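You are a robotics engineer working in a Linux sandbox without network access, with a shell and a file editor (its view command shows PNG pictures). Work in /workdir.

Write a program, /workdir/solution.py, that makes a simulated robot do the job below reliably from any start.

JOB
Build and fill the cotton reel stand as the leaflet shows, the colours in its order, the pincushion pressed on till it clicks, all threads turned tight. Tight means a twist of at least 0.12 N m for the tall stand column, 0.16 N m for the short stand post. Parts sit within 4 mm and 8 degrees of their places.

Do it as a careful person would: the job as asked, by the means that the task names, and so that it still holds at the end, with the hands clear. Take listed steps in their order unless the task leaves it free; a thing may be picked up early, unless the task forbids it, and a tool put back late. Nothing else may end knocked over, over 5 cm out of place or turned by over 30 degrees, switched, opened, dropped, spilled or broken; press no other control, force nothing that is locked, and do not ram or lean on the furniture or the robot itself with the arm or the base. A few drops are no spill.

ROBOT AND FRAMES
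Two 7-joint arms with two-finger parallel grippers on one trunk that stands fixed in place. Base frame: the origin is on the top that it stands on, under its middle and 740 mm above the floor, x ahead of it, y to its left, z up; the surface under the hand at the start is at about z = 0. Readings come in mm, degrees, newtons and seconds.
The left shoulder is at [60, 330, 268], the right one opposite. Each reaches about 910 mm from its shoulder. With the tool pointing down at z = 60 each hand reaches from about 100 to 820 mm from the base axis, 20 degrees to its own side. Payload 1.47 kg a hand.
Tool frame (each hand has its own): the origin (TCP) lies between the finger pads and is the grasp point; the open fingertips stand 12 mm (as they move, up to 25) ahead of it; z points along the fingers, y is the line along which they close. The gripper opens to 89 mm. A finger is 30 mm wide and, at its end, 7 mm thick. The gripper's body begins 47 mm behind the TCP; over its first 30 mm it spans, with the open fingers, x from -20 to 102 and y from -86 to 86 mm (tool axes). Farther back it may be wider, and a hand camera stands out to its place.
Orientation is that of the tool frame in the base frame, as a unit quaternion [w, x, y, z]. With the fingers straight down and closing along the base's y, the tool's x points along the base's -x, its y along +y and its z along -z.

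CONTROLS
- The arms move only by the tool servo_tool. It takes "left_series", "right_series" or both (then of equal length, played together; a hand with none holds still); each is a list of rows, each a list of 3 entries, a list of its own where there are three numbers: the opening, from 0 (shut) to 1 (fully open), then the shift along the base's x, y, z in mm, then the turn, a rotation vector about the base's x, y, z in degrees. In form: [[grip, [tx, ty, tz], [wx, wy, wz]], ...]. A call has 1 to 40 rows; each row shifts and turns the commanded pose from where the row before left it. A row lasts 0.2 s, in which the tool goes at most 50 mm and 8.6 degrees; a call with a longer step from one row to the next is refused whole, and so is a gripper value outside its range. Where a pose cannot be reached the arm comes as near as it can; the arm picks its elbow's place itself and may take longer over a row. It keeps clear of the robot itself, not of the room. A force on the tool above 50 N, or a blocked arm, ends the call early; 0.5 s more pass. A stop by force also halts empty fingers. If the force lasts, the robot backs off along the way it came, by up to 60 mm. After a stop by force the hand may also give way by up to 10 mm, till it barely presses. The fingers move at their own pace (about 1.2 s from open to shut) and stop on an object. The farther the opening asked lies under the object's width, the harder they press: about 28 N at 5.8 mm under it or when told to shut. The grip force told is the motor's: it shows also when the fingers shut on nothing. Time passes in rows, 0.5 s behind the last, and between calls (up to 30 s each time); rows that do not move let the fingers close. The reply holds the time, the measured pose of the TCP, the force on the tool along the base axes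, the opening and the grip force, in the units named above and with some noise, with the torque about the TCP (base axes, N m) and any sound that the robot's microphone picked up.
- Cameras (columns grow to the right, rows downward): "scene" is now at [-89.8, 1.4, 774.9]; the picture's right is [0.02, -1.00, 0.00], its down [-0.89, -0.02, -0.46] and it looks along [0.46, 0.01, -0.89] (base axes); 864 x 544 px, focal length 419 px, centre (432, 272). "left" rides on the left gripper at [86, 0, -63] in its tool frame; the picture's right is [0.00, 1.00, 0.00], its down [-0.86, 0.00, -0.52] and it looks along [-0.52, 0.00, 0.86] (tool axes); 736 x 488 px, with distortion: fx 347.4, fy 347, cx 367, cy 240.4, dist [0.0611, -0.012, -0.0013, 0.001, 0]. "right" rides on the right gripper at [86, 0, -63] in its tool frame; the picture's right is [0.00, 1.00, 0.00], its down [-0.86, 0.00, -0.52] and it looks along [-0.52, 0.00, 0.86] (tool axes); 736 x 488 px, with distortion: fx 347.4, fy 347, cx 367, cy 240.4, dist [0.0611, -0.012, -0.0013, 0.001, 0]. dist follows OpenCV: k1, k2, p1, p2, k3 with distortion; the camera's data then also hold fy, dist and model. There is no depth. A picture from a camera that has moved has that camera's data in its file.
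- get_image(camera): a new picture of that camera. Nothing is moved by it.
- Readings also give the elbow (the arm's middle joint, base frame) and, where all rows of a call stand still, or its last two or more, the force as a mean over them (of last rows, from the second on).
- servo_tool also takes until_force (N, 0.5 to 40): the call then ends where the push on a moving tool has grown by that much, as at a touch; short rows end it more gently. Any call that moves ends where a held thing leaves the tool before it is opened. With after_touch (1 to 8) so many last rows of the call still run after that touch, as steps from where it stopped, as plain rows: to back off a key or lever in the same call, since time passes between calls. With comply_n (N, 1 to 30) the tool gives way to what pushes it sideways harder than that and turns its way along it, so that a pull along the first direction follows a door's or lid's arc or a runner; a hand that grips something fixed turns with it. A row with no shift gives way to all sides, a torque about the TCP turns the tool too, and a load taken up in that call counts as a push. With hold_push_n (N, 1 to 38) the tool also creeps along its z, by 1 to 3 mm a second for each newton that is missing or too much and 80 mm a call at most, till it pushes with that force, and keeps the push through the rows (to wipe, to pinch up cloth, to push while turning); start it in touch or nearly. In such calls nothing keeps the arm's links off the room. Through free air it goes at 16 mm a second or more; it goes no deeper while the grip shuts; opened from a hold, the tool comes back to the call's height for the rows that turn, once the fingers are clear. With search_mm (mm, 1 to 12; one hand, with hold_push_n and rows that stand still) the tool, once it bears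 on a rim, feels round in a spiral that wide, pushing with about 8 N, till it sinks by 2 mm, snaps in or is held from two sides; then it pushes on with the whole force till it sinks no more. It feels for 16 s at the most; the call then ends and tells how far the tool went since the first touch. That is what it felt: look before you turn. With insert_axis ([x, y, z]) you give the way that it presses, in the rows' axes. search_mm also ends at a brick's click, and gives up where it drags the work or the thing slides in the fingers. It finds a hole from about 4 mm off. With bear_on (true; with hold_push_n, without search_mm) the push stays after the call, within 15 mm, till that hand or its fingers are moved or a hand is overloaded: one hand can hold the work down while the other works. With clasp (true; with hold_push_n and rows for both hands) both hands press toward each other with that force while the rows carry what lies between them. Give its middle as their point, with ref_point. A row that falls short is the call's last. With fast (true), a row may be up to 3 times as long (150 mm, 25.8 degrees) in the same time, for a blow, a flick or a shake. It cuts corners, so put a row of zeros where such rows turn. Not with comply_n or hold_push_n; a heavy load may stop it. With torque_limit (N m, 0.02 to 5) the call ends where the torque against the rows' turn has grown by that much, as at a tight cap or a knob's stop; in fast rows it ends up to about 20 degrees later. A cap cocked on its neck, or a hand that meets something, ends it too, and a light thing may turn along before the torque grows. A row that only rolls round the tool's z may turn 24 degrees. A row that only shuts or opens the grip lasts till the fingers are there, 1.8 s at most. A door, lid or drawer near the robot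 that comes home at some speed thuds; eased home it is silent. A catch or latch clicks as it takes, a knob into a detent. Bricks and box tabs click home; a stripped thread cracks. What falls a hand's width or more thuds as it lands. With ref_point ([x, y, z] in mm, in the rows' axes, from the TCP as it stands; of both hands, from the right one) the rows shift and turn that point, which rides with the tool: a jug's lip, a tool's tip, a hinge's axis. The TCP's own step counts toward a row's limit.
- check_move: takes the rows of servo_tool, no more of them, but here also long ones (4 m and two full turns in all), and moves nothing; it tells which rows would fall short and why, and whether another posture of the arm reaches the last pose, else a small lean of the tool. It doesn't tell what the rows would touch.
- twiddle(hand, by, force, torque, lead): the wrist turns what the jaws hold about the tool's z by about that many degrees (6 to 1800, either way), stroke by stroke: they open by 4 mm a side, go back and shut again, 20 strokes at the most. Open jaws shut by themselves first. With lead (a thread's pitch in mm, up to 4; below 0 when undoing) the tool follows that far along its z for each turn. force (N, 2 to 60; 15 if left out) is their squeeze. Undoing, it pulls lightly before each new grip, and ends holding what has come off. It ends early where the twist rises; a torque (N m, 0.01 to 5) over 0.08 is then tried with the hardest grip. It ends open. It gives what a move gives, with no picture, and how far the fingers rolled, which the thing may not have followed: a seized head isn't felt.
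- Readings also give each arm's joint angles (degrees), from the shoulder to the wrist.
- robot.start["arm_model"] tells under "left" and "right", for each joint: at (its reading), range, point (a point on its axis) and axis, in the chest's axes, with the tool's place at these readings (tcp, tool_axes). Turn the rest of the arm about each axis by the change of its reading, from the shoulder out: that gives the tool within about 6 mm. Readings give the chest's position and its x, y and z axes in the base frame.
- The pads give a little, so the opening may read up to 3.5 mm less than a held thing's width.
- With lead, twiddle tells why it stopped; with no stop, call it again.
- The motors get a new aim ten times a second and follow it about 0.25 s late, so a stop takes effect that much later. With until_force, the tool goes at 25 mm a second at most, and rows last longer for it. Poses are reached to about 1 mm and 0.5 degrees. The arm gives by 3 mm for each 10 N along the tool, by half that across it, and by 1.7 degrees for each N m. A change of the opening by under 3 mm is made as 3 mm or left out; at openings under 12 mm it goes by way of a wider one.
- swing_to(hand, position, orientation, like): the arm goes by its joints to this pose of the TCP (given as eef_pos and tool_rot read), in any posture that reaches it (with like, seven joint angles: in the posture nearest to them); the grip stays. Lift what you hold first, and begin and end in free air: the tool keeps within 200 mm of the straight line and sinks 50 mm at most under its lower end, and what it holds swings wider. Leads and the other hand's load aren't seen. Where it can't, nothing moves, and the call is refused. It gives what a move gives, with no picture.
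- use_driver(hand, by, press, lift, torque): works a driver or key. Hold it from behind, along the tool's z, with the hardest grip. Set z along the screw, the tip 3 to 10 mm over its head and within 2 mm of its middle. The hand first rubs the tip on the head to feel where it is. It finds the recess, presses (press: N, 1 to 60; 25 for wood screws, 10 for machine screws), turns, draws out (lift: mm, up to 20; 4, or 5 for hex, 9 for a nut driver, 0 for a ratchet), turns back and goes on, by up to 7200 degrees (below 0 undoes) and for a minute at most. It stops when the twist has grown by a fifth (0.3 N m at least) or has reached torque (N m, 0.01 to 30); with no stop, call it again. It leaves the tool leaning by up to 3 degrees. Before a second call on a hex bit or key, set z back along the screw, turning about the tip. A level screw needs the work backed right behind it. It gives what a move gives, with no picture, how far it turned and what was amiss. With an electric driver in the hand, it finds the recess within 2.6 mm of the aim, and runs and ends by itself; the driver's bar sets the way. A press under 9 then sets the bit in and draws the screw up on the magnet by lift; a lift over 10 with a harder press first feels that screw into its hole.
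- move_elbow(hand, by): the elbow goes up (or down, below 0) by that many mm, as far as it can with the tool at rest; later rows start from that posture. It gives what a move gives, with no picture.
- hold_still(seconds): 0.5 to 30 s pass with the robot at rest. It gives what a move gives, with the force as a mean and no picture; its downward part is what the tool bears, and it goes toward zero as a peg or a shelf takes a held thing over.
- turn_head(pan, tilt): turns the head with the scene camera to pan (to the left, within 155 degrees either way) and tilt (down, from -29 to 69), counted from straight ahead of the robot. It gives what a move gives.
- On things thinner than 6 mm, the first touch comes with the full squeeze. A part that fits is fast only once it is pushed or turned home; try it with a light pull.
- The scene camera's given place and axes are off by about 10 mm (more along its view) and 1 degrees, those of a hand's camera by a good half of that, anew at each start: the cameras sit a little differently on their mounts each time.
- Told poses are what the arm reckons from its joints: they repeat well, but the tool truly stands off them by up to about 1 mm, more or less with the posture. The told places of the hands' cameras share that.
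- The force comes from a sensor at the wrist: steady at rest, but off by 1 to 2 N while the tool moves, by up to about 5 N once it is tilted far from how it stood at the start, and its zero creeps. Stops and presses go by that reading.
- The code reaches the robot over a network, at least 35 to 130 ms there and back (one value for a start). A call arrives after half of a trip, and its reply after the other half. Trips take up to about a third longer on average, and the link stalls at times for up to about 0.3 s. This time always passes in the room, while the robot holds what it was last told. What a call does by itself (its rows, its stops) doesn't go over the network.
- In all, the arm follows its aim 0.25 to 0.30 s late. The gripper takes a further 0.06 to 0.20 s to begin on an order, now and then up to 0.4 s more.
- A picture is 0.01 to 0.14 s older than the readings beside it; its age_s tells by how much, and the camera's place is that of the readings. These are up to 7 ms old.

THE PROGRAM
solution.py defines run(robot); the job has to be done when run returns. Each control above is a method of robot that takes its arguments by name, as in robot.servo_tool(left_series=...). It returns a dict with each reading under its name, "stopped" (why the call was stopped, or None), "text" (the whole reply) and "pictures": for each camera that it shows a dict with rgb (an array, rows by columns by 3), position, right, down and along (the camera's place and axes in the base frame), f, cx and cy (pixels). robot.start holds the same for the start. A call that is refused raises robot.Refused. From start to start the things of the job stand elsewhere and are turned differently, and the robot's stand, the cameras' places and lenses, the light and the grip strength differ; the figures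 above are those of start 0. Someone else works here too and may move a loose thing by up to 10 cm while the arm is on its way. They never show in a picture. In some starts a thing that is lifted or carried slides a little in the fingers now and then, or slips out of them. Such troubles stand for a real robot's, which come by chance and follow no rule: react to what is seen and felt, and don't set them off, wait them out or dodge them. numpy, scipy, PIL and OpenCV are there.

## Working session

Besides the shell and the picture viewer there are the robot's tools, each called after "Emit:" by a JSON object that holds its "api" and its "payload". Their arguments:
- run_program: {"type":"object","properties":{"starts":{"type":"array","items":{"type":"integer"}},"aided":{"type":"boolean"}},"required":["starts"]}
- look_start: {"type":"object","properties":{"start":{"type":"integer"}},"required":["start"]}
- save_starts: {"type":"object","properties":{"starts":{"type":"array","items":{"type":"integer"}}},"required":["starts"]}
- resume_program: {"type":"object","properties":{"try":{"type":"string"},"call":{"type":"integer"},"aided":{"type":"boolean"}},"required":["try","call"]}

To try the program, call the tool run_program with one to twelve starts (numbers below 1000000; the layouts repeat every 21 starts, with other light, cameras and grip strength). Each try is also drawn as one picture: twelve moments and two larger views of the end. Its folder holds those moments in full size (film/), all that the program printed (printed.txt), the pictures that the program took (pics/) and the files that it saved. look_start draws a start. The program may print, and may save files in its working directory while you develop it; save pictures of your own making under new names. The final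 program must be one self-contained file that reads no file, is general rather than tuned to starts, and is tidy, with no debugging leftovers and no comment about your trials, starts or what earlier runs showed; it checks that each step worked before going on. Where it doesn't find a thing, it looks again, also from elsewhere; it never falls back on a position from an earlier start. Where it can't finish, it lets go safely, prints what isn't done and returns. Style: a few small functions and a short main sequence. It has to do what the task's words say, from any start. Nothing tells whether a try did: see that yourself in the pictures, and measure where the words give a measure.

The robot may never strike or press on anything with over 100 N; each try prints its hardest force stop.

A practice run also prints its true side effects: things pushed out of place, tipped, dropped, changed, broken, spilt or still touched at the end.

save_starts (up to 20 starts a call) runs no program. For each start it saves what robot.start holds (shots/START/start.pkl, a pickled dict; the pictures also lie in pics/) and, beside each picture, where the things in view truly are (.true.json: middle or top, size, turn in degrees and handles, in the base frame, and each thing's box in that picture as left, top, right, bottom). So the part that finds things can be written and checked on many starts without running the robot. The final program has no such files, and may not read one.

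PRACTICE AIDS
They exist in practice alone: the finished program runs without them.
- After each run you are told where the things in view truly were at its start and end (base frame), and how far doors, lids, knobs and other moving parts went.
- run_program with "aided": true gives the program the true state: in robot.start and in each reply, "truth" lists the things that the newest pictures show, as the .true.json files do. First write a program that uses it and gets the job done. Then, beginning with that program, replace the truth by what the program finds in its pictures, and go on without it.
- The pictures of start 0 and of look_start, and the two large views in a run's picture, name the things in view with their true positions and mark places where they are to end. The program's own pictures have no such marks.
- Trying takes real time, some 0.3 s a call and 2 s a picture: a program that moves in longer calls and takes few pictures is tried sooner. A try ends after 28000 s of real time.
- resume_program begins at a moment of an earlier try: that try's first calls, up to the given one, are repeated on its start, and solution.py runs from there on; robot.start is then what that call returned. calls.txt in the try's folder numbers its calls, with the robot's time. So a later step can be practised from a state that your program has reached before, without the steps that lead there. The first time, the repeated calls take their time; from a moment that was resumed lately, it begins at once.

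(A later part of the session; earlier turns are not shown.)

```bash
cd /workdir && cat src/b_vision.py
```

```text
# ---------------------------------------------------------------- seeing


def tints_of(logs):
    """Brightness and hue of each pixel relative to the grey table around it."""
    tints = cv2.transform(logs, np.float32([[1 / 3, 1 / 3, 1 / 3], [1, -1, 0], [0.5, 0.5, -1]]))
    small = cv2.resize(tints, None, fx=0.125, fy=0.125, interpolation=cv2.INTER_AREA)
    pale = (np.hypot(small[..., 1], small[..., 2]) < 0.3) & (small[..., 0] > np.percentile(small[..., 0], 50))
    grey = np.median(small[pale], 0) if pale.any() else np.float32([5, 0, 0])
    off = small - grey
    table = np.float32((np.hypot(off[..., 1], off[..., 2]) < 0.12) & (off[..., 0] > -0.5))[..., None]
    light = cv2.GaussianBlur(off * table, (0, 0), 5) / (cv2.GaussianBlur(table, (0, 0), 5)[..., None] + 0.02)
    return tints - grey - cv2.resize(light, tints.shape[1::-1])


def edges_of(logs):
    """Strength of the colour edges, as vectors at twice the angle of their normals."""
    dx, dy = (cv2.Sobel(logs, -1, *order, scale=1 / 8) for order in ((1, 0), (0, 1)))
    edges = np.dstack([(dx * dx - dy * dy).mean(2), 2 * (dx * dy).mean(2)])
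    strength = np.sqrt(np.linalg.norm(edges, axis=2, keepdims=True)) + 1e-6
    return edges / (strength * (strength + 0.06))


def likeness(tints, paint):
    dark, light, red, yellow = PAINTS[paint]
    hue = np.hypot(tints[..., 1] - red, tints[..., 2] - yellow) / (0.06 + 0.13 * np.hypot(red, yellow))
    shade = (tints[..., 0] - np.clip(tints[..., 0], dark, light)) / 0.1
    return np.exp(-(hue ** 2 + shade ** 2) / 2)


def unhidden(points, eye, things):
    """Which of the points are behind none of the things, as seen from the eye."""
    rays = points + np.geomspace(2.2, 150, 28)[:, None, None] * unit(eye - points)
    seen = np.ones(len(points), bool)
    for thing in things:
        near = seen & (apart(rays, thing.p).min(0) < apart(thing.world(thing.shape.hull), thing.p).max())
        seen[near] = ~thing.shape.contains(thing.local(rays[:, near])).any(0)
    return seen


class View:
    """A picture of a hand's camera, with where it was taken from."""

    def __init__(self, arm, picture):
        self.arm, self.width = arm, arm.width
        self.p, self.R = arm.p, arm.R
        self.focal, self.centre = np.array([picture["f"], picture["fy"]]), np.array([picture["cx"], picture["cy"]])
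        self.dist, self.told_axes = picture["dist"], np.array([picture[k] for k in ("right", "down", "along")]).T
        logs = np.log(cv2.GaussianBlur(np.float32(picture["rgb"]), (0, 0), 0.7) + 12)
        self.tints, self.edges = tints_of(logs), edges_of(logs)
        self.soft_edges = cv2.GaussianBlur(self.edges, (0, 0), 2.5)
        self.mount(arm.mount)
        self.mask_fingers()

    def mount(self, error):
        self.eye = self.p + self.R @ (CAMERA + error[:3])
        self.axes = self.told_axes @ turn(error[3:])

    def mask_fingers(self):
        clear = np.ones(self.tints.shape[:2], np.uint8)
        for corners in hand_corners(self.width)[:12]:
            cv2.fillConvexPoly(clear, cv2.convexHull(np.int32(self.pixels(self.p + corners @ self.R.T))), 0)
        self.clear = np.float32(cv2.erode(clear, np.ones((7, 7)), borderValue=0))

    def pixels(self, points):
        local = (points - self.eye) @ self.axes
        depth = np.maximum(local[..., 2], 10)
        x, y = local[..., 0] / depth, local[..., 1] / depth
        k1, k2, p1, p2, _ = self.dist
        r2 = np.minimum(x * x + y * y, 3)
        scale = 1 + r2 * (k1 + k2 * r2) + 2 * (p1 * y + p2 * x)
        return np.stack([x * scale + p2 * r2, y * scale + p1 * r2], -1) * self.focal + self.centre

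    def read(self, layer, points):
        """The layer's values where a table of points is seen; zero outside the picture."""
        return cv2.remap(layer, np.float32(self.pixels(points)), None, cv2.INTER_LINEAR)

    def shows(self, points, things=()):
        """Which of the points are in the picture, and behind neither the fingers nor these things."""
        _, across, ahead = ((points - self.p) @ self.R).T
        between = (np.abs(across) < self.width / 2 - 1) & (np.abs(ahead) < 25) & (apart(points, self.p) < 50)
        seen = between | (self.read(self.clear, points[None])[0] > 0.99)
        seen[seen] = unhidden(points[seen], self.eye, things)
        return seen

    def outline(self, things, others):
        """Points on the visible edges of the things, and the edges expected there."""
        points, along = [], []
        for thing in things:
            shape = thing.shape
            ray = unit(thing.local(self.eye) - shape.skin)
            front = ((ray * shape.normal).sum(1) > -0.087 * apart(ray, STILL)).reshape(-1, 36)
            inner = minimum_filter1d(front, 3, 0, mode="nearest") & minimum_filter1d(front, 3, 1, mode="wrap")
            grazed = (front & ~inner).ravel()
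            points.append(thing.world(np.vstack([shape.rim, shape.skin[grazed]])))
            along.append(np.vstack([shape.tangent, np.cross(shape.normal, ray)[grazed]]) @ thing.R.T)
        points, along = np.vstack(points), np.vstack(along)
        dx, dy = unit(self.pixels(points + along) - self.pixels(points)).T
        seen = self.shows(points, [*things, *others])
        return points[seen], np.stack([dy * dy - dx * dx, -2 * dx * dy], 1)[seen]


class Match(NamedTuple):
    """A thing as fitted to pictures, and how well its edges and its colour agree with them, from 0 to 1."""
    thing: Thing
    edge: float = 0
    colour: float = 0

    @property
    def worth(self):
        return self.edge + 0.5 * self.colour

    @property
    def good(self):
        return self.edge > 0.27 and self.colour > 0.03

    @property
    def sure(self):
        return self.edge > 0.38 and self.good

    @property
    def likely(self):
        """Enough for a thing that is where it was expected: the hand's shadow may hide its colour."""
        return self.edge > 0.42 or self.good


def fit(thing, views, others, shifts, turns=(), pivot=None, bias=0.02):
    """Moves a copy of the thing by at most these shifts and turns, till it agrees best with the views."""
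    pivot = thing.p if pivot is None else pivot
    moves = np.array([[*s, *STILL] for s in shifts] + [[*STILL, *t] for t in turns])
    spots, halo = thing.world(thing.shape.core if thing.lying else thing.shape.spots), thing.world(thing.shape.halo)
    clues = [(view, *view.outline([thing, *thing.riders], others), view.shows(spots, others + thing.riders))
             for view in views]
    clues = [clue for clue in clues if len(clue[1]) > 15]
    if not clues:
        return Match(thing)

    def moved(points, tries):
        move = tries @ moves
        return pivot + move[:, None, :3] + (points - pivot) @ turn(-move[:, 3:])

    def agreement(tries, soft=False):
        edge, colour = [], [np.zeros((len(tries), 1))]
        for view, points, expected, shown in clues:
            edge.append((view.read(view.soft_edges if soft else view.edges, moved(points, tries)) * expected).sum(2))
            inside, around = (likeness(view.read(view.tints, moved(p, tries)), thing.paint) for p in (spots, halo))
            colour.append(inside[:, shown] - 0.7 * around.mean(1, keepdims=True))
        return np.hstack(edge).mean(1), np.hstack(colour).mean(1)

    chance = np.random.default_rng(0)
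    tries = chance.uniform(-1, 1, (100 * len(moves) ** 2, len(moves)))
    tries[0] = 0
    for step in range(9):
        edge, colour = agreement(tries, soft=step < 2)
        best = tries[np.argsort(bias * (tries ** 2).sum(1) - edge - 0.4 * 0.7 ** step * colour)[:12]]
        spread = np.cov(best.T, bias=True) + (0.06 * 0.6 ** step) ** 2 * np.eye(len(moves))
        tries = np.vstack([best, chance.multivariate_normal(best[:3].mean(0), spread, 30 * len(moves)).clip(-1, 1)])
    (edge,), (colour,) = agreement(best[:1])
    return Match(thing.at(moved(thing.p[None], best[:1])[0, 0], turn((best[0] @ moves)[3:]) @ thing.R), edge, colour)


def fit_resting(thing, views, others, within):
    turns = [10 * Z] if thing.shape.period or thing.tilt > 20 else []
    return fit(thing, views, others, [within * X, within * Y], turns, thing.middle)


def fit_leaning(part, views, others, within):
    return fit(part, views, others, within * np.eye(3), (3 + within) * part.R.T[:2], part.middle)


def fit_held(part, view, others):
    """How the part sits in the fingers: as it was gripped, unless it has plainly slid or swung between the pads."""
    across, pads = view.R[:, 1], view.p + PAD * view.R[:, 2]
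    level = np.cross(Z, across)
    kept = fit(part, [view], others, [2 * level, 1.5 * across], [3 * Z] if part.shape.period else [])
    slid = max((fit(kept.thing.at(kept.thing.p - down * Z), [view], others, [5 * level, 7 * Z], [15 * across], pads)
                for down in (2, 13, 24)), key=lambda match: match.edge)
    slid = fit(slid.thing, [view], others, [2 * level, across, 2 * Z], [3 * across], pads)
    return slid if slid.edge > max(kept.edge + 0.06, 0.33) else kept


def nearest_views(thing, views, others, count):
    spots = thing.world(thing.shape.spots)
    worth = [view.shows(spots, others).mean() ** 2 / np.linalg.norm(view.eye - thing.p) for view in views]
    return [views[k] for k in np.argsort(worth)[::-1][:count] if worth[k] > 0]


def votes_for(paint, views, points):
    """How well the views show this colour at a table of points. Near views count most."""
    weights = [view.read(view.clear, points) / ((points - view.eye) ** 2).sum(2) + 1e-8 for view in views]
    return np.average([likeness(view.read(view.tints, points), paint) for view in views], 0, weights)


def grid_over(region):
    (x0, y0), (x1, y1) = region
    return np.mgrid[x0:x1:3, y0:y1:3, 0:1].transpose(1, 2, 3, 0)[:, :, 0].astype(float)


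def peaks(votes, grid, spacing):
    while votes.max() > 0.01:
        place = grid[np.unravel_index(votes.argmax(), votes.shape)]
        yield place
        votes[apart(grid, place) < spacing] = 0


def standing_places(thing, views, others, region):
    """The places in the region, away from the others, where the views show the thing's colour; the best first."""
    shape, grid = thing.shape, grid_over(region)
    votes = np.mean([votes_for(thing.paint, views, grid + z * Z) for z in np.unique(shape.spots[:, 2])], 0)
    votes = cv2.GaussianBlur(votes, (0, 0), shape.span / 6 if shape.period else 0.6)
    if not shape.period:
        inside, around = ([shift(votes, -p[:2] / 3, order=1, mode="nearest") for p in points]
                          for points in (shape.spots, shape.halo))
        votes = np.percentile(inside, 30, 0) - np.percentile(around, 70, 0)
    for other in others:
        votes[other.distance(grid) < 6] = 0
    return peaks(votes, grid, shape.radius + 8)


def detect(thing, views, others, region):
    """The best match for the thing, standing somewhere in the region."""
    best, period = Match(thing), thing.shape.period or 15
    for count, place in zip(range(12), standing_places(thing, views, others, region)):
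        near = nearest_views(thing.at(place, np.eye(3)), views, others, 3)
        for yaw in range(0, period, 15):
            guess = thing.at(place, attitude(bearing(thing.R[:, 0]) + wrap(yaw, period)))
            best = max(best, fit_resting(guess, near, others, 14), key=lambda match: match.worth)
        if best.good and count >= (1 if thing.shape.period else 3):
            break
    return fit_resting(best.thing, nearest_views(best.thing, views, others, 4), others, 4) if best.edge else best


def floor_under(points, things):
    """The height of what a part would lie on at these points: the table, the foot or the pin block."""
    return np.max([(thing.shape in (FOOT, BLOCK)) * (thing.distance(points) < -2) * thing.shape.height
                   for thing in things], 0)


def fallen_places(thing, views, others, region):
    """The points, away from the others, where the views show a patch of the part's colour; the best first."""
    radius, flat = thing.shape.radius, grid_over(region)
    flat[..., 2] = floor_under(flat, others) + radius
    grid = np.array([flat + z * Z for z in ((0, 12, 30) if thing.shape is PIN else (0,))])
    votes = np.array([votes_for(thing.paint, views, level) for level in grid])
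    votes = gaussian_filter(votes, (0, radius / 6, radius / 6)) - gaussian_filter(votes, (0, radius, radius))
    for other in others:
        if other.shape not in (FOOT, BLOCK):
            votes[:, other.distance(flat) < 6] = 0
    return peaks(votes, grid, radius + 12)


def fallen_guesses(thing, views, others, place):
    """The part in those poses through this point that best follow the colour in the views."""
    attitudes = np.array([attitude(yaw, tilt) for tilt in thing.shape.tilts for yaw in range(0, 360, 15)])
    heights = thing.shape.core[:, 2]
    cores = place + (heights - heights[:, None])[..., None] * attitudes[:, None, None, :, 2]
    votes = votes_for(thing.paint, views, cores.reshape(-1, 9, 3)).mean(1).reshape(-1, 9) * (cores[..., 2].min(2) > -2)
    for k in np.argsort(-votes.max(1))[:8 if thing.shape is PIN else 24]:
        guess = thing.at(place - heights[votes[k].argmax()] * attitudes[k, :, 2], attitudes[k])
        yield guess if thing.shape is PIN else guess.at(guess.p + (floor_under(place, others) - guess.bottom) * Z)


def detect_fallen(thing, views, others, region):
    """The best match for the part, lying or leaning somewhere in the region."""
    best, refit = Match(thing), fit_leaning if thing.shape is PIN else fit_resting
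    for count, place in zip(range(15), fallen_places(thing, views, others, region)):
        near = nearest_views(thing.at(place, np.eye(3)), views, others, 4)
        for guess in fallen_guesses(thing, views, others, place):
            best = max(best, refit(guess, near, others, 8), key=lambda match: match.worth)
        if best.sure and count >= 3:
            break
    near = nearest_views(best.thing, views, others, 5)
    flat, free = fit_resting(best.thing, near, others, 3), fit_leaning(best.thing, near, others, 4)
    match = free if free.edge > flat.edge + 0.04 else flat
    return match._replace(thing=thing.at(match.thing.p, attitude(bearing(match.thing.R[:, 2]), match.thing.tilt)))


def find(thing, views, others, region):
    """The best match for the thing in the region, whether it stands or has fallen over."""
    match = Match(thing) if thing.shape is PIN else detect(thing, views, others, region)
    if match.sure or thing.shape.period:
        return match
    return max(match, detect_fallen(thing, views, others, region), key=lambda m: m.edge)


def ring_near(place, view, within):
    """The pixel of the brass ring that the view shows near this place, if it shows one."""
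    reach = within + 9
    patch = np.mgrid[-reach:reach + 0.1:0.25, -reach:reach + 0.1:0.25, 0:1].transpose(1, 2, 3, 0)[:, :, 0]
    inner = slice(4 * within, -4 * within)
    ring = cv2.GaussianBlur(np.float32(np.abs(apart(patch[inner, inner], STILL) - 5.3) < 1.3), (0, 0), 1.5)
    match = cv2.matchTemplate(view.read(view.tints, place + patch)[..., 2].clip(-0.1, 0.7), ring, cv2.TM_CCOEFF_NORMED)
    if match.max() > 0.6 and view.shows(place + circle(0, 9, 8)).all():
        return view.pixels(place + [*np.array(np.unravel_index(match.argmax(), match.shape)) / 4 - within, 0])


def calibrate(arm, views, foot):
    """Works out how the arm's camera sits on its mount, from the brass rings of the foot as seen from all round.

    A guess holds the foot's shift and turn, then the mount's. Returns the foot, or None if the views disagree."""

    def assume(guess):
        for view in views:
            view.mount(guess[3:])
        return foot.at(foot.p + [*guess[:2], 0], turn(guess[2] * Z) @ foot.R)

    def sightings(guess, within):
        places = assume(guess).world(RINGS)
        return [(view, k, pixel) for view in views for k in range(4)
                if (pixel := ring_near(places[k], view, within)) is not None]

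    def misfit(guess, seen):
        places = assume(guess).world(RINGS)
        return np.concatenate([view.pixels(places[k]) - pixel for view, k, pixel in seen] + [guess[3:] / 60])

    guess = max((np.r_[0, 0, yaw, arm.mount] for yaw in range(0, 90, 15)), key=lambda g: len(sightings(g, 18)))
    for within, noise in ((21, 2), (5, 0.4)):
        seen = sightings(guess, within)
        guess = least_squares(misfit, guess, loss="cauchy", f_scale=noise, args=[seen]).x
    if len(seen) < 12 or np.percentile(np.abs(misfit(guess, seen)), 85) > 1.2:
        return None
    arm.mount, foot = guess[3:], assume(guess)
    for view in views:
        view.mask_fingers()
    return foot
```

```bash
cd /workdir && cat dev/rec.py dev/e12.py dev/track.py util.py; ls runs/028_start21 | head; grep -v "^call\|^$" runs/028_start21/log.txt | head -220
```

```text
# ---------------------------------------------------------------- dev recorder
import pickle as _pk, builtins as _bi, time as _time, sys as _sys
np.set_printoptions(suppress=True, linewidth=220, precision=1)
_log = open("log.txt", "w", buffering=1)
def dbg(*a): _bi.print(*a, file=_log)
def print(*a): _bi.print(f"t{_S.last['clock']:.0f}", *a); dbg("PRINT", *a); _lost.append('not to be found' in str(a[0])); assert sum(_lost) < 2 or 'CRASH' in a
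_S = None; _lost = []
_tf = open('truths.pkl', 'wb')
_KIND = {FOOT: 'iron stand', COLUMN: 'tall', PIN: 'brass', PLATE: 'upper', POST: 'short', CUSHION: 'pincush', LARGE_REEL: 'large', SMALL_REEL: 'small', BLOCK: 'pin block'}
def _true(t):
    c = t.world(t.shape.height / 2 * Z); T = [u for u in _S.truth or [] if u['name'].startswith(_KIND.get(t.shape, '?'))]
    if not T: return ''
    u = min(T, key=lambda u: np.linalg.norm(u['centre'] - c))
    return f"true-est {np.array(u['centre']) - c} tilt {u['tilt']}" + (f" dyaw {wrap(u['yaw'] - bearing(t.R[:, 0]), 90):.1f}" if t.shape.period else f" ddir {wrap(u['yaw'] - bearing(t.R[:, 2]), 90):.0f}" if t.lying else '')
class _Rec:
    def __init__(s, robot):
        s._r = robot; s.start = robot.start; s.Refused = robot.Refused; s.n = 0; s.last = dict(robot.start); s.truth = robot.start.get('truth'); s.job = None; s.h = 'left'
    def __getattr__(s, name):
        f = getattr(s._r, name)
        def call(**k):
            try: r = f(**k)
            except s.Refused as e:
                dbg('   REFUSED', name, np.array(k.get('position', [])), str(e)[:200]); raise
            s.n += 1; s.truth = r.get('truth') or s.truth
            if r.get('truth'): _pk.dump((s.n, name, r.get('clock'), r['truth']), _tf); _tf.flush()
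            if name == 'get_image':
                h = k['camera']; pic = dict(r['pictures'][h])
                pic.update(p=np.array(s.last[h + '_eef_pos']), R=rotation_of(s.last[h + '_tool_rot']), w=s.last[h + '_grip_width'], hand=h, truth=s.truth); del pic['rgb']
                if s.job:
                    pic['mount'] = [a.mount for a in s.job.arms if a.hand == h][0]
                    pic['things'] = [(t.name, t.p, t.R) for t in s.job.others()]; pic['load'] = [a.load.name for a in s.job.arms if a.load]
                pic['png'] = cv2.imencode('.jpg', r['pictures'][h]['rgb'], [1, 97, cv2.IMWRITE_JPEG_SAMPLING_FACTOR, cv2.IMWRITE_JPEG_SAMPLING_FACTOR_444])[1].tobytes()
                _pk.dump(pic, open(f'v{s.n:04d}_{h[0]}.pkl', 'wb')); dbg(f'   #{s.n} image {h}')
            elif name == 'check_move':
                if 'every row is in reach' not in r['text']: dbg(f'   #{s.n} check', r['text'][:260].replace('\n', ' '))
            else:
                s.last = r; h = s.h = k.get('hand') or ('left' if 'left_series' in k else 'right' if 'right_series' in k else s.h)
                x = {a: b for a, b in k.items() if not a.endswith('series') and a not in ('hand', 'orientation', 'like', 'position')}
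                load = [a.load for a in s.job.arms if a.load] if s.job else []
                if name != 'hold_still' or r.get('heard') or r['stopped']:
                    dbg(f"   #{s.n} t{r['clock']:.0f} {name[:5]} {h[0]}", np.array(r[h + '_eef_pos']), 'f', np.array(r[h + '_ft_force']), 'tz %.2f' % r[h + '_torque'][2], 'w', r[h + '_grip_width'],
                        *x.values(), (r['stopped'] or '').split(';')[0].replace('the force on the tool changed by as much as was asked', 'touch'), r.get('heard') or '', r.get('fingers rolled', ''), np.round(r[h + '_joint angles']).astype(int) if name == 'swing_to' else '')
            return r
        return call
_fit, _detect, _depth = fit, detect, [0]
def fit(thing, views, others, shifts, turns=(), *a, **k):
    m = _fit(thing, views, others, shifts, turns, *a, **k)
    if not _depth[0]: dbg(f'   fit {thing.name} {len(shifts)}+{len(turns)} d', m.thing.p - thing.p, turn_between(thing.R, m.thing.R), f'e{m.edge:.2f} c{m.colour:.2f}', _true(m.thing))
    return m
def detect(thing, *a, **k):
    _depth[0] += 1; m = _detect(thing, *a, **k); _depth[0] -= 1
    dbg(f'   detect {thing.name}', m.thing.p, f'e{m.edge:.2f} c{m.colour:.2f}', _true(m.thing)); return m
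_detect_fallen = detect_fallen
def detect_fallen(thing, *a, **k):
    _depth[0] += 1; m = _detect_fallen(thing, *a, **k); _depth[0] -= 1
    dbg(f'   fallen {thing.name}', m.thing.middle, 'tilt %.0f dir %.0f' % (m.thing.tilt, bearing(m.thing.R[:, 2])), f'e{m.edge:.2f} c{m.colour:.2f}', _true(m.thing)); return m
_fit_held = fit_held
def fit_held(part, view, *a):
    _depth[0] += 1; m = _fit_held(part, view, *a); _depth[0] -= 1
    d = m.thing.p - part.p
    dbg(f'   held {part.name}', d, turn_between(part.R, m.thing.R), f'e{m.edge:.2f}', _true(m.thing), 'SLID' if abs(d[2]) > .01 else ''); return m
def _trace(name):
    f = getattr(Job, name)
    def g(self, *a, **k):
        _S.job = self
        dbg(f"{name.upper()} t{_S.last['clock']:.0f}", *[getattr(getattr(x, 'part', x), 'name', getattr(x, 'hand', '')) for x in a[:2]])
        if name == 'hover': dbg('   grip', a[1].arm.hand, 'cost %.1f' % a[1].cost, a[1].facing, a[1].pitch, 'tilt %.0f dir %.0f' % (a[0].tilt, bearing(a[0].R[:, 2])), a[0].middle)
        return f(self, *a, **k)
    setattr(Job, name, g)
for _n in ('survey', 'search', 'fetch', 'aim', 'insert', 'screw', 'press', 'seen_in_place', 'put_down', 'hover'): _trace(_n)
_run = run
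def run(robot):
    global _S
    t = _time.time(); dbg('wall start', _time.strftime('%H:%M:%S')); _S = _Rec(robot)
    try: (globals().get('experiment') or _run)(_S)
    except Exception as e:
        import traceback; dbg(traceback.format_exc()); print('CRASH', repr(e)[:150], traceback.extract_tb(e.__traceback__)[-1].lineno)
    finally: dbg('wall', _time.time() - t, 'cpu', _time.process_time())

def experiment(robot):
    """From a scattered scene: find everything, then build what can be built."""
    job = Job(robot); _S.job = job
    job.survey()
    for step in job.steps:
        if step.part.shape is PIN: job.forget(step.part)
    views = job.look_round() + job.look_round(20, 300)
    for step in sorted(job.steps, key=lambda s: -s.part.shape.radius):
        part = step.part
        m = find(part, views, job.others(part), job.table())
        job.forget(part)
        if m.good: job.accept(part, m.thing)
    del views
    for step in job.steps:
        if step.part.shape is CUSHION or step.part.shape is PLATE and step.part not in job.found: break
        if step.part.shape is LARGE_REEL and step.part not in job.found: continue
        if step.part.tilt > 1: job.forget(step.part)
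        if not persist(job.do, step, tries=3):
            print('GAVE UP', step.part.name); persist(job.leave, tries=2)
            if step.part.shape in (COLUMN, PIN): job.steps[:] = [s for s in job.steps if s.support is not step.part]
    job.leave()
import pickle,sys
d,name,a,b=sys.argv[1:5]
f=open(f'/workdir/runs/{d}/truths.pkl','rb');last=None
try:
  while 1:
    n,call,c,T=pickle.load(f)
    r=[(t['centre'],t['tilt'],t['yaw']) for t in T if t['name'].startswith(name)]
    if int(a)<=n<=int(b) and r!=last: print(n,call,c,r);last=r
except EOFError: pass
import numpy as np, cv2, pickle, json
def proj(p,X):
    X=np.asarray(X,float); R=np.array([p['right'],p['down'],p['along']])
    c=(X-p['position'])@R.T; x=c[...,0]/c[...,2]; y=c[...,1]/c[...,2]
    k1,k2,p1,p2,k3=p.get('dist',np.zeros(5)); r2=x*x+y*y; k=1+k1*r2+k2*r2*r2
    xd=x*k+2*p1*x*y+p2*(r2+2*x*x); yd=y*k+p1*(r2+2*y*y)+2*p2*x*y
    return np.stack([p['f']*xd+p['cx'],p.get('fy',p['f'])*yd+p['cy']],-1)
import glob
def load(pat):
    return [dict(pickle.load(open(f,'rb')),file=f) for f in sorted(glob.glob(pat))]
def grid(ims,n,name,scale=1):
    h=max(i.shape[0] for i in ims);w=max(i.shape[1] for i in ims)
    ims=[np.pad(i,((0,h-i.shape[0]),(0,w-i.shape[1]),(0,0))) for i in ims]
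    while len(ims)%n: ims.append(np.zeros_like(ims[0]))
    im=np.vstack([np.hstack(ims[k:k+n]) for k in range(0,len(ims),n)])
    if scale!=1: im=cv2.resize(im,None,fx=scale,fy=scale,interpolation=cv2.INTER_AREA if scale<1 else cv2.INTER_CUBIC)
    cv2.imwrite(name,im[...,::-1])
def plane(p,o,u,v,ur,vr,res):
    U,V=np.meshgrid(np.arange(*ur,res),np.arange(vr[1],vr[0],-res))
    X=np.array(o)+U[...,None]*np.array(u)+V[...,None]*np.array(v)
    m=proj(p,X).astype(np.float32)
    return cv2.remap(p['rgb'],m[...,0],m[...,1],cv2.INTER_CUBIC)
def rulers(im,ur,vr,res,step=10):
    im=im.copy();o=im.copy()
    for u in range(int(np.ceil(ur[0]/step))*step,int(ur[1]),step):
        x=int(round((u-ur[0])/res));cv2.line(o,(x,0),(x,im.shape[0]),(0,255,255),1)
    for v in range(int(np.ceil(vr[0]/step))*step,int(vr[1]),step):
        y=int(round((vr[1]-v)/res));cv2.line(o,(0,y),(im.shape[1],y),(0,255,255),1)
    im=cv2.addWeighted(im,.7,o,.3,0)
    for u in range(int(np.ceil(ur[0]/step))*step,int(ur[1]),step):
        cv2.putText(im,str(u),(int((u-ur[0])/res)+1,10),0,.33,(255,255,0),1)
    for v in range(int(np.ceil(vr[0]/step))*step,int(vr[1]),step):
        cv2.putText(im,str(v),(1,int((vr[1]-v)/res)-1),0,.33,(255,255,0),1)
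    return im
def loadv(pat):
    out=[]
    for f in sorted(glob.glob(pat)):
        p=pickle.load(open(f,'rb'));p['rgb']=cv2.imdecode(np.frombuffer(p.pop('png'),np.uint8),1);p['file']=f;out.append(p)
    return out
calls.txt
film
film.png
log.txt
pics
printed.txt
solution.py
truths.pkl
v0005_l.pkl
v0008_l.pkl
wall start 10:40:13
SURVEY t601
   #1 t604 swing l [280.2 664.3 300. ] f [-0.1  0.2  0.3] tz -0.03 w 34.3    [-28 -30 -24 135 -16  58  13]
   #2 t606 swing l [459.7 317.7 300. ] f [-0.5  0.   0. ] tz -0.03 w 34.3    [ 28 -30 -22 135 -14  58  12]
   #3 t608 swing l [263.6 -26.1 329.8] f [ 0.  -0.2  0.5] tz -0.02 w 34.3    [ 77 -26 -13 129  -8  62   7]
   #5 image left
   #6 t611 swing l [461.4 245.4 330. ] f [0.1 0.  0.2] tz -0.02 w 34.3    [ 32 -27 -17 129 -10  62   8]
   #8 image left
   #9 t614 swing l [397.  564.1 329.4] f [0.  0.1 0.2] tz -0.01 w 34.3    [ -9 -27 -21 129 -12  62  10]
   #11 image left
   #12 t617 swing l [163.6 715.8 299.7] f [0.1 0.4 0.1] tz -0.01 w 34.3    [-54 -16 -18 121  -5  75   5]
   #13 t619 swing l [-131.1  736.5  330.2] f [0.2 0.1 0.3] tz -0.02 w 34.3    [-92  -6 -22 107  -2  79   2]
   #14 t621 swing r [ 163.7 -716.   300.2] f [-0.7 -0.2  0. ] tz 0.01 w 53.9    [-45 -30 -25 135 -16  59  13]
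   #15 t624 swing r [ 395.1 -565.   330. ] f [-0.5  0.4  0. ] tz -0.02 w 53.9    [ -9 -28 -21 129 -13  62  10]
   #17 image right
   #18 t627 swing r [ 460.9 -245.9  330.2] f [-0.4  0.6  0. ] tz -0.04 w 53.9    [ 32 -27 -17 129 -10  62   8]
   #20 image right
   #21 t631 swing r [265.7  25.  330.2] f [0.4 0.6 0. ] tz -0.01 w 53.9    [ 77 -26 -14 129  -8  62   7]
   #23 image right
   detect foot [272.8 -12.5   0. ] e0.33 c0.74 true-est [-1.8 -5.5  6. ] tilt 0 dyaw 0.5
   #24 t638 swing r [273.2 -12.2 300.6] f [0.  0.1 0. ] tz -0.02 w 53.9    [ 76 -20 -17 124  -6  75 115]
   #25 t640 servo r [272.1 -12.9 279.6] f [-0.1  0.3  0. ] tz -0.02 w 88.9    
   #27 image right
   #28 t643 servo r [272.7 -11.7 179.4] f [-0.1  0.2 -0.4] tz -0.02 w 88.9    
   #30 image right
   #31 t646 servo r [272.6 -12.5 260. ] f [ 0.2  0.7 -0.1] tz -0.03 w 88.9    
   #33 image right
   #34 t649 servo r [273.2 -12.  180.7] f [-0.2  0.5  0.1] tz -0.02 w 88.9    
   #36 image right
   #37 t652 servo r [273.  -13.2 179.6] f [-0.3  0.6 -0.1] tz -0.01 w 88.9    
   #39 image right
   #40 t655 servo r [273.3 -12.5 179. ] f [-0.1  0.3  0. ] tz -0.01 w 88.9    
   #42 image right
   #43 t657 servo r [271.4 -12.4 280.5] f [-0.2  0.  -0.3] tz -0.01 w 88.9    
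   #45 image right
   #46 t662 swing r [ 460.3 -337.   299.8] f [0.1 0.4 0.2] tz -0.01 w 88.9    [ 18 -16 -16 121  -5  75   4]
   #47 t665 swing r [ 272.8 -668.4  300. ] f [ 0.1  0.3 -0.1] tz -0.02 w 88.9    [-40 -16 -16 121  -5  75   4]
   #48 t668 swing r [-129.2 -738.1  330.1] f [ 0.1  0.4 -0.4] tz -0.02 w 88.9    [-91  -6 -22 106  -2  79   2]
   #49 t671 swing l [276.3 666.6 300.2] f [0.1 0.4 0.2] tz -0.02 w 34.3    [ -42  -16  -14  121   -4   75 -107]
   #50 t673 swing l [459.3 324.7 299.7] f [0.3 0.4 0. ] tz -0.01 w 34.3    [  18  -16  -15  121   -4   74 -106]
   #51 t676 swing l [271.7 -17.2 300. ] f [0.2 0.2 0.1] tz -0.02 w 34.3    [  76  -15  -16  120   -4   74 -106]
   #52 t678 servo l [270.4 -17.5 280. ] f [0.3 0.3 0.3] tz -0.01 w 88.9    
   #54 image left
   #55 t681 servo l [271.4 -17.8 179.8] f [0.  0.2 0.2] tz -0.02 w 88.9    
   #57 image left
   #58 t685 servo l [271.6 -17.8 259.7] f [-0.1  0.1  0.2] tz 0.00 w 88.9    
   #60 image left
   #61 t687 servo l [270.7 -17.7 180.1] f [0.1 0.2 0.4] tz 0.00 w 88.9    
   #63 image left
   #64 t690 servo l [271.8 -17.4 179.7] f [0.1 0.4 0.3] tz -0.01 w 88.9    
   #66 image left
   #67 t694 servo l [270.8 -17.9 180.3] f [-0.1  0.5  0.6] tz -0.02 w 88.9    
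   #69 image left
   #70 t696 servo l [271.  -16.7 279.9] f [-0.1 -0.1  0.1] tz 0.00 w 88.9    
   #72 image left
   detect tall stand column [ 451.7 -212.     0. ] e0.51 c0.64 true-est [-0.7 -0.   0. ] tilt 0
   detect upper tier plate [406.1  20.2   0. ] e0.54 c0.63 true-est [-1.1 -0.2  0. ] tilt 0 dyaw -0.1
   detect pin block [359.1 172.4   0. ] e0.21 c0.80 
   detect pincushion [155.8 -32.6   0. ] e0.27 c0.59 
   detect short stand post [ 221.9 -133.2    0. ] e0.45 c0.50 true-est [-0.9  0.2  0.5] tilt 0
   detect large green reel [282.6 100.7   0. ] e0.12 c0.79 true-est [ 2.4 11.3 -6. ] tilt 90
   detect large blue reel [230.7 230.    0. ] e0.19 c0.67 true-est [-6.7 12.  -5. ] tilt 90
   detect large yellow reel [369.7 276.9   0. ] e0.57 c0.76 true-est [-0.7 -0.9  0. ] tilt 180
   detect large red reel [162.3 -32.7   0. ] e0.11 c0.62 true-est [-9.3  0.7 -5. ] tilt 90
   detect small white reel 1 [ 241.8 -112.4    0. ] e0.60 c0.86 true-est [-0.8 -0.6  0. ] tilt 180
   detect small pink reel 2 [ 297.6 -168.     0. ] e0.53 c0.80 true-est [-0.6 -0.   0. ] tilt 0
   detect small white reel 2 [ 176.6 -117.8    0. ] e0.54 c0.86 true-est [-0.6 -0.2  0. ] tilt 0
   detect small pink reel 1 [ 333.3 -161.7    0. ] e0.51 c0.79 true-est [-0.3 -0.3  0. ] tilt 0
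   #73 t730 swing l [264.9 -24.9 330. ] f [-0.4  0.6  0.8] tz -0.03 w 88.9    [ 76 -26 -13 129  -8  62   6]
   #75 image left
   #76 t733 swing l [461.2 243.5 330. ] f [-0.2  0.4  0.5] tz -0.02 w 88.9    [ 33 -27 -17 129 -10  62   8]
   #78 image left
   #79 t737 swing l [397.1 564.6 329.4] f [-0.3  0.3  0.6] tz -0.03 w 88.9    [ -9 -27 -21 129 -12  63  10]
   #81 image left
   #82 t740 swing l [164.1 714.7 300.1] f [-0.1  0.4  0.5] tz -0.01 w 88.9    [-54 -17 -18 121  -5  74   5]
   #83 t742 swing l [-129.   738.5  330.2] f [-0.4  0.5  0.3] tz -0.02 w 88.9    [-92  -6 -21 106  -2  79   2]
   #84 t746 swing r [ 395.4 -566.5  330.8] f [-0.3  0.3 -0.1] tz -0.02 w 88.9    [ -9 -28 -21 129 -12  62  10]
   #86 image right
   #87 t748 swing r [ 460.7 -244.2  329.8] f [-0.3  0.4  0.1] tz -0.04 w 88.9    [ 33 -27 -17 129 -10  62   8]
   #89 image right
   #90 t752 swing r [265.2  25.1 330.2] f [ 0.2  0.6 -0.1] tz -0.02 w 88.9    [ 77 -26 -14 129  -8  62   6]
   #92 image right
   #93 t756 swing r [ 459.9 -317.3  299.8] f [-0.1  0.3  0. ] tz -0.02 w 88.9    [ 21 -16 -17 121  -5  75   4]
   #94 t758 swing r [ 279.7 -663.6  300.5] f [ 0.2  0.  -0.2] tz -0.02 w 88.9    [-39 -16 -16 121  -4  75   4]
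   #95 t760 swing r [-131.9 -736.3  330. ] f [-0.2  0.3  0.2] tz -0.02 w 88.9    [-91  -6 -22 107  -2  79   2]
   #96 t762 swing l [378.5 572.7 299.4] f [-0.2  0.4  0.8] tz -0.03 w 88.9    [ -7 -30 -25 135 -17  59  14]
   #97 t765 swing l [289.9 138.  329.8] f [0.  0.6 0.5] tz -0.03 w 88.9    [ 39 -49   0 144   1  70  -1]
   #99 image left
   #100 t768 swing l [357.2 370.8 330.4] f [-0.4  0.5  0.3] tz -0.04 w 88.9    [ -4 -49  -3 144  -3  70   3]
   #102 image left
   #103 t771 swing l [232.  575.2 329.8] f [-0.3  0.4  0.4] tz -0.04 w 88.9    [-56 -49   1 144   1  70  -1]
   #105 image left
   #106 t775 swing l [-129.5  738.   329.9] f [-0.1  0.5  0.3] tz -0.02 w 88.9    [-91  -6 -22 106  -2  79   2]
   #107 t777 swing r [ 231.8 -576.3  329.7] f [-0.9  0.2  0. ] tz 0.01 w 88.9    [-56 -49   1 144   1  70  -1]
   #109 image right
   #110 t780 swing r [ 357.  -371.7  329.8] f [-0.1  0.4 -0.1] tz -0.03 w 88.9    [ -4 -48  -3 144  -3  70   3]
   #112 image right
   #113 t783 swing r [ 289.4 -137.4  329.8] f [ 0.3  0.6 -0.1] tz -0.03 w 88.9    [ 39 -48   1 144   0  70   0]
   #115 image right
   detect upper tier plate [406.2  20.   -0. ] e0.48 c0.60 true-est [-1.2  0.   0. ] tilt 0 dyaw -0.0
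   detect pincushion [154.4 -31.1   0. ] e0.30 c0.55 
   fallen pincushion [155.8 -33.1  20.8] tilt 90 dir 175 e0.24 c0.46 
   detect tall stand column [ 451.2 -212.1    0. ] e0.47 c0.58 true-est [-0.2  0.1  0. ] tilt 0
   detect large green reel [288.  106.5   0. ] e0.19 c0.70 true-est [-3.   5.5 -6. ] tilt 90
   fallen large green reel [285.8 112.1  15.8] tilt 90 dir -19 e0.46 c0.81 true-est [-0.8 -0.1 -0.8] tilt 90 ddir -0
   detect large blue reel [232.9 235.4   0. ] e0.15 c0.67 true-est [-8.9  6.6 -5. ] tilt 90
   fallen large blue reel [225.  243.   15.8] tilt 90 dir 46 e0.52 c0.59 true-est [-1.  -1.   0.2] tilt 90 ddir -0
   detect large yellow reel [369.8 276.9   0. ] e0.61 c0.76 true-est [-0.8 -0.9  0. ] tilt 180
   detect large red reel [163.1 -27.6   0. ] e0.18 c0.73 true-est [-10.1  -4.4  -5. ] tilt 90
   fallen large red reel [153.  -31.3  15.8] tilt 90 dir 80 e0.44 c0.00 true-est [-0.  -0.7  0.2] tilt 90 ddir 4
   detect short stand post [ 221.9 -133.2    0. ] e0.51 c0.58 true-est [-0.9  0.2  0.5] tilt 0
   detect small white reel 1 [ 241.8 -112.7    0. ] e0.65 c0.96 true-est [-0.8 -0.3  0. ] tilt 180
   detect small pink reel 2 [ 297.3 -168.     0. ] e0.55 c0.90 true-est [-0.3 -0.   0. ] tilt 0
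   detect small white reel 2 [ 176.6 -117.9    0. ] e0.54 c0.95 true-est [-0.6 -0.1  0. ] tilt 0
   detect small pink reel 1 [ 332.9 -161.8    0. ] e0.56 c0.89 true-est [ 0.1 -0.2  0. ] tilt 0
   fallen brass pin 1 [399.9 172.8  17.5] tilt 60 dir -154 e0.47 c0.65 true-est [-0.9 -0.8 -1.5] tilt 115 ddir 2
   fallen brass pin 2 [309.2 154.9   6.3] tilt 79 dir 34 e0.41 c0.62 true-est [-1.2  1.1 -3.3] tilt 90 ddir 2
   fallen brass pin 3 [316.3  90.2   4.3] tilt 91 dir -178 e0.50 c0.70 true-est [-0.3  0.8 -0.3] tilt 90 ddir -0
   fallen brass pin 4 [ 547.7 -187.6   59.4] tilt 10 dir -114 e0.37 c0.35 true-est [-231.7  278.6  -55.4] tilt 90
FETCH t784 tall stand column tall stand column
   #116 t816 swing r [ 450.7 -212.9  299.5] f [-0.2  0.4  0.1] tz -0.02 w 88.9    [ 36 -14 -17 120  -4  74 -39]
HOVER t816 tall stand column tall stand column
   grip right cost 1.5 60 0 tilt 0 dir 0 [ 451.2 -212.1   61. ]
   #118 t819 servo r [ 451.9 -211.7  175.6] f [0.  0.2 0.1] tz -0.01 w 39.6    
   #120 image right
   fit tall stand column 2+0 d [-0.3 -0.   0. ] [0. 0. 0.] e0.46 c0.51 true-est [0.2 0.1 0. ] tilt 0
   #121 t821 servo r [ 450.7 -211.7  154. ] f [0.  0.5 0. ] tz -0.02 w 39.6    
   #123 image right
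   fit tall stand column 2+0 d [-0.1  0.3  0. ] [0. 0. 0.] e0.47 c0.58 true-est [ 0.3 -0.2  0. ] tilt 0
   #124 t826 servo r [ 451.  -211.6   88.2] f [-0.2  0.3  0. ] tz -0.02 w 39.6 5    
   #125 t827 servo r [ 451.2 -211.5   79.6] f [-0.1  0.4  0.1] tz -0.02 w 39.6 5    
   #126 t828 servo r [ 451.3 -211.4   79.8] f [-0.1  0.5  0.6] tz -0.02 w 25.5    
   #127 t830 servo r [ 450.8 -211.6  110.1] f [ 0.   0.5 -0.7] tz -0.02 w 25.5    
AIM t830 right tall stand column
   #128 t831 servo r [ 449.9 -212.4  299. ] f [-0.2  0.3 -0.8] tz -0.02 w 25.5    
   #129 t833 swing r [271.9 -15.9 300. ] f [-0.1  0.3 -0.6] tz -0.02 w 25.5    [ 72 -20 -14 125  -5  75   4]
   #131 t834 servo r [272.  -16.4 161.9] f [-0.2  0.2 -0.4] tz -0.02 w 25.5    
   #133 image right
   held tall stand column [ 0.2  0.5 -0. ] [0. 0. 0.] e0.47 true-est [ 0.2 -0.2  0.4] tilt 0 
   fit foot 2+1 d [-0.9 -0.6  0. ] [ 0.   0.  -0.3] e0.67 c0.59 true-est [ 0.1 -0.4  6. ] tilt 0 dyaw 0.2
INSERT t836 right tall stand column
   #134 t837 servo r [271.6 -17.7 126.3] f [-0.1  0.5 -0.1] tz -0.02 w 25.5    
   #135 t838 servo r [270.1 -17.4 115. ] f [-0.2  0.3 -0.4] tz -0.01 w 25.5    
   #136 t840 servo r [271.3 -17.1 105.2] f [-1.6  0.1 -0.9] tz -0.01 w 25.5 7 stopped in row 6 (right hand): touch   
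   #138 image right
   fit foot 2+1 d [ 0.1 -0.2 -0. ] [0.  0.  0.2] e0.68 c0.48 true-est [ 0.  -0.2  6. ] tilt 0 dyaw -0.0
   #139 t842 servo r [271.8 -16.8 105.6] f [-0.1  0.4 -0.1] tz -0.02 w 34.3    
SCREW t842 right tall stand column
   #140 t843 servo r [271.  -17.3 105.6] f [ 0.   0.5 -0.3] tz -0.01 w 34.3    
   #141 t907 twidd r [270.8 -18.  100.8] f [-0.3  0.6  0.1] tz -0.01 w 38.5 1800 20 0.28 1.25   1050.0 
   #142 t953 twidd r [271.  -18.   99.6] f [-0.3  0.3 -0.2] tz -0.01 w 38.5 1800 20 0.28 1.25 the twist at the wrist rose to the torque asked for  379.0 
   #143 t954 servo r [271.  -17.9  99.6] f [-0.4  0.2  0.1] tz -0.02 w 25.5    
   #144 t956 servo r [271.  -17.9  99.6] f [-0.1 -0.1  0.1] tz 0.32 w 25.5    
   #145 t957 servo r [271.1 -17.9  99.6] f [0.3 0.  0. ] tz 0.33 w 25.5    
   #146 t958 servo r [271.2 -17.9  99.6] f [ 0.1 -0.1  0.2] tz 0.35 w 25.5    
   #147 t959 servo r [271.2 -17.8  99.5] f [-0.1 -0.2 -0.1] tz 0.30 w 26.0    
   #148 t960 servo r [271.2 -17.9  99.4] f [-0.6  0.2  0.3] tz 0.00 w 34.3    
SEEN_IN_PLACE t960 right tall stand column
   #149 t962 servo r [271.4 -18.3 129.5] f [-0.3  0.3  0. ] tz -0.01 w 34.3    
   #150 t963 servo r [270.3 -18.1 184.1] f [-0.4  0.3 -0.4] tz -0.01 w 34.3    
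   #152 image right
   fit foot 2+1 d [-0.1 -0.4  0. ] [0.  0.  0.1] e0.67 c0.67 true-est [0.2 0.2 6. ] tilt 0 dyaw -0.1
   fit tall stand column 2+0 d [-0.   0.2 -0. ] [0. 0. 0.] e0.47 c0.20 true-est [ 0.2  0.  -0. ] tilt 0
FETCH t964 brass pin 1 brass pin 1
SEARCH t964 brass pin 1
   #153 t965 servo r [271.2 -18.4 300.7] f [-0.4  0.5 -0.1] tz 0.00 w 34.3    
   #154 t967 swing r [ 460.5 -337.1  300. ] f [-0.2  0.4  0. ] tz -0.01 w 34.3    [ 17 -16 -16 121  -4  74   4]
   #155 t970 swing r [ 272.4 -669.4  300.6] f [0.  0.3 0. ] tz -0.01 w 34.3    [-39 -16 -16 121  -5  75   4]
   #156 t972 swing r [-130.7 -736.9  330.3] f [-0.6  0.5 -0.1] tz -0.01 w 34.3    [-91  -6 -22 106  -2  79   2]
   #157 t975 swing l [279.  665.2 299.5] f [-0.4  0.7 -0.1] tz -0.05 w 88.9    [-28 -30 -24 135 -15  58  12]
   #158 t977 swing l [459.8 318.4 300.2] f [-0.2  0.7  0.1] tz -0.04 w 88.9    [ 28 -30 -22 135 -15  58  12]
   #159 t979 swing l [266.1 -24.3 330.3] f [-0.4  0.8 -0.1] tz -0.02 w 88.9    [ 77 -26 -14 129  -8  62   6]
   #161 image left
   #162 t983 swing l [460.7 243.6 329.9] f [-0.4  0.8 -0.1] tz -0.03 w 88.9    [ 33 -27 -17 129 -10  62   8]
   #164 image left
   #165 t986 swing l [395.2 564.9 330.3] f [-0.5  0.6  0. ] tz -0.05 w 88.9    [ -9 -28 -21 129 -13  62  10]
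   #167 image left
   #168 t990 swing l [165.1 715.8 299.7] f [-0.7  0.7  0.1] tz -0.01 w 88.9    [-54 -16 -18 121  -5  74   5]
   #169 t991 swing l [-130.2  737.4  330.2] f [-0.6  1.   0.1] tz -0.01 w 88.9    [-92  -6 -22 107  -2  79   2]
   #170 t994 swing r [ 162.8 -716.8  300.2] f [-1.  -0.1  0. ] tz 0.04 w 34.3    [-46 -30 -25 135 -16  59  13]
   #171 t996 swing r [ 396.2 -564.9  330.2] f [-1.  0.  0.] tz 0.02 w 34.3    [ -9 -28 -21 129 -13  63  10]
   #173 image right
   #174 t998 swing r [ 460.5 -244.1  330.3] f [-0.6  0.3 -0.3] tz -0.02 w 34.3    [ 33 -27 -17 129 -10  62   8]
   #176 image right
   #177 t1001 swing r [263.5  25.1 329.9] f [-0.2  0.8 -0.4] tz -0.02 w 34.3    [ 77 -26 -14 129  -8  62   7]
   #179 image right
   fallen brass pin 1 [399.9 172.8  17.6] tilt 60 dir -154 e0.44 c0.68 true-est [-0.9 -0.8 -1.6] tilt 115 ddir 2
   #180 t1008 swing r [ 459.9 -317.2  300. ] f [-0.4  0.5 -0.1] tz -0.01 w 34.3    [ 21 -16 -17 121  -5  75   4]
   #181 t1011 swing r [ 280.4 -663.8  299.6] f [-0.3  0.2  0.1] tz -0.01 w 34.3    [-38 -16 -16 121  -5  74   4]
   #182 t1013 swing r [-131.9 -737.2  330.5] f [-0.3  0.4  0.1] tz 0.00 w 34.3    [-92  -6 -22 106  -2  79   2]
   #183 t1017 swing l [343.1 611.9 300. ] f [-0.4  0.7  0.1] tz -0.01 w 88.9    [ -26  -16  -16  121   -4   75 -106]
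   #184 t1020 swing l [390.  173.8 300.9] f [-0.4  0.7  0.3] tz -0.02 w 88.9    [  43  -23  -15  127   -6   75 -104]
   #185 t1021 servo l [388.9 171.2 339.1] f [-0.5  0.8  0.2] tz -0.01 w 88.9    
   #187 image left
   #188 t1024 servo l [390.  172.9 239.7] f [-0.8  0.4  0.5] tz -0.02 w 88.9    
   #190 image left
   #191 t1028 servo l [389.  173.5 319.6] f [-0.4  0.7  0.2] tz -0.03 w 88.9    
   #193 image left
   #194 t1030 servo l [389.4 172.2 240.4] f [-0.3  0.7  0.2] tz -0.01 w 88.9    
   #196 image left
   #197 t1033 servo l [389.8 173.1 239.7] f [-0.4  1.   0.4] tz -0.01 w 88.9    
   #199 image left
   #200 t1036 servo l [389.4 172.  240.4] f [-0.3  0.8  0.2] tz -0.02 w 88.9    
   #202 image left
   #203 t1039 servo l [389.1 173.3 339.6] f [-0.5  0.1  0.2] tz -0.01 w 88.9    
   #205 image left
   fallen brass pin 1 [399.9 171.8  17.3] tilt 64 dir -154 e0.48 c0.52 true-est [-0.9  0.2 -1.3] tilt 115 ddir 2
   #206 t1047 swing l [384.1 164.3 300.4] f [-1.1  0.4  0.4] tz -0.07 w 88.9    [ 34 -35   9 144 -30  60  80]
HOVER t1047 brass pin 1 brass pin 1
   grip left cost 7.9 180 30 tilt 64 dir -154 [399.9 171.8  17.3]
   #208 t1049 servo l [359.5 152.4 147.8] f [-0.9  0.8  0.5] tz -0.09 w 21.1    
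   #210 image left
   fit brass pin 1 2+1 d [-0.2  0.8  0. ] [0.  0.  0.4] e0.62 c0.42 true-est [-0.8 -0.4 -1.3] tilt 115 ddir 2
   #211 t1051 servo l [375.6 159.4  87.5] f [-0.9  0.4  0.4] tz -0.08 w 21.1    
   #213 image left
   fit brass pin 1 2+1 d [ 0.3 -0.3  0. ] [ 0.   0.  -0.1] e0.59 c0.39 true-est [-1.2 -0.2 -1.3] tilt 115 ddir 2
   #214 t1054 servo l [384.7 165.5  61.5] f [-1.1  0.3  0.5] tz -0.07 w 21.1 5    
   #215 t1055 servo l [384.4 163.6  52.7] f [-1.   0.5  0.3] tz -0.09 w 21.1 5    
   #216 t1056 servo l [384.6 163.5  52.7] f [-0.8  0.4  0.6] tz -0.08 w 6.4    
   #217 t1058 servo l [383.7 164.1  82.7] f [-1.   0.5 -0.1] tz -0.08 w 6.4    
```

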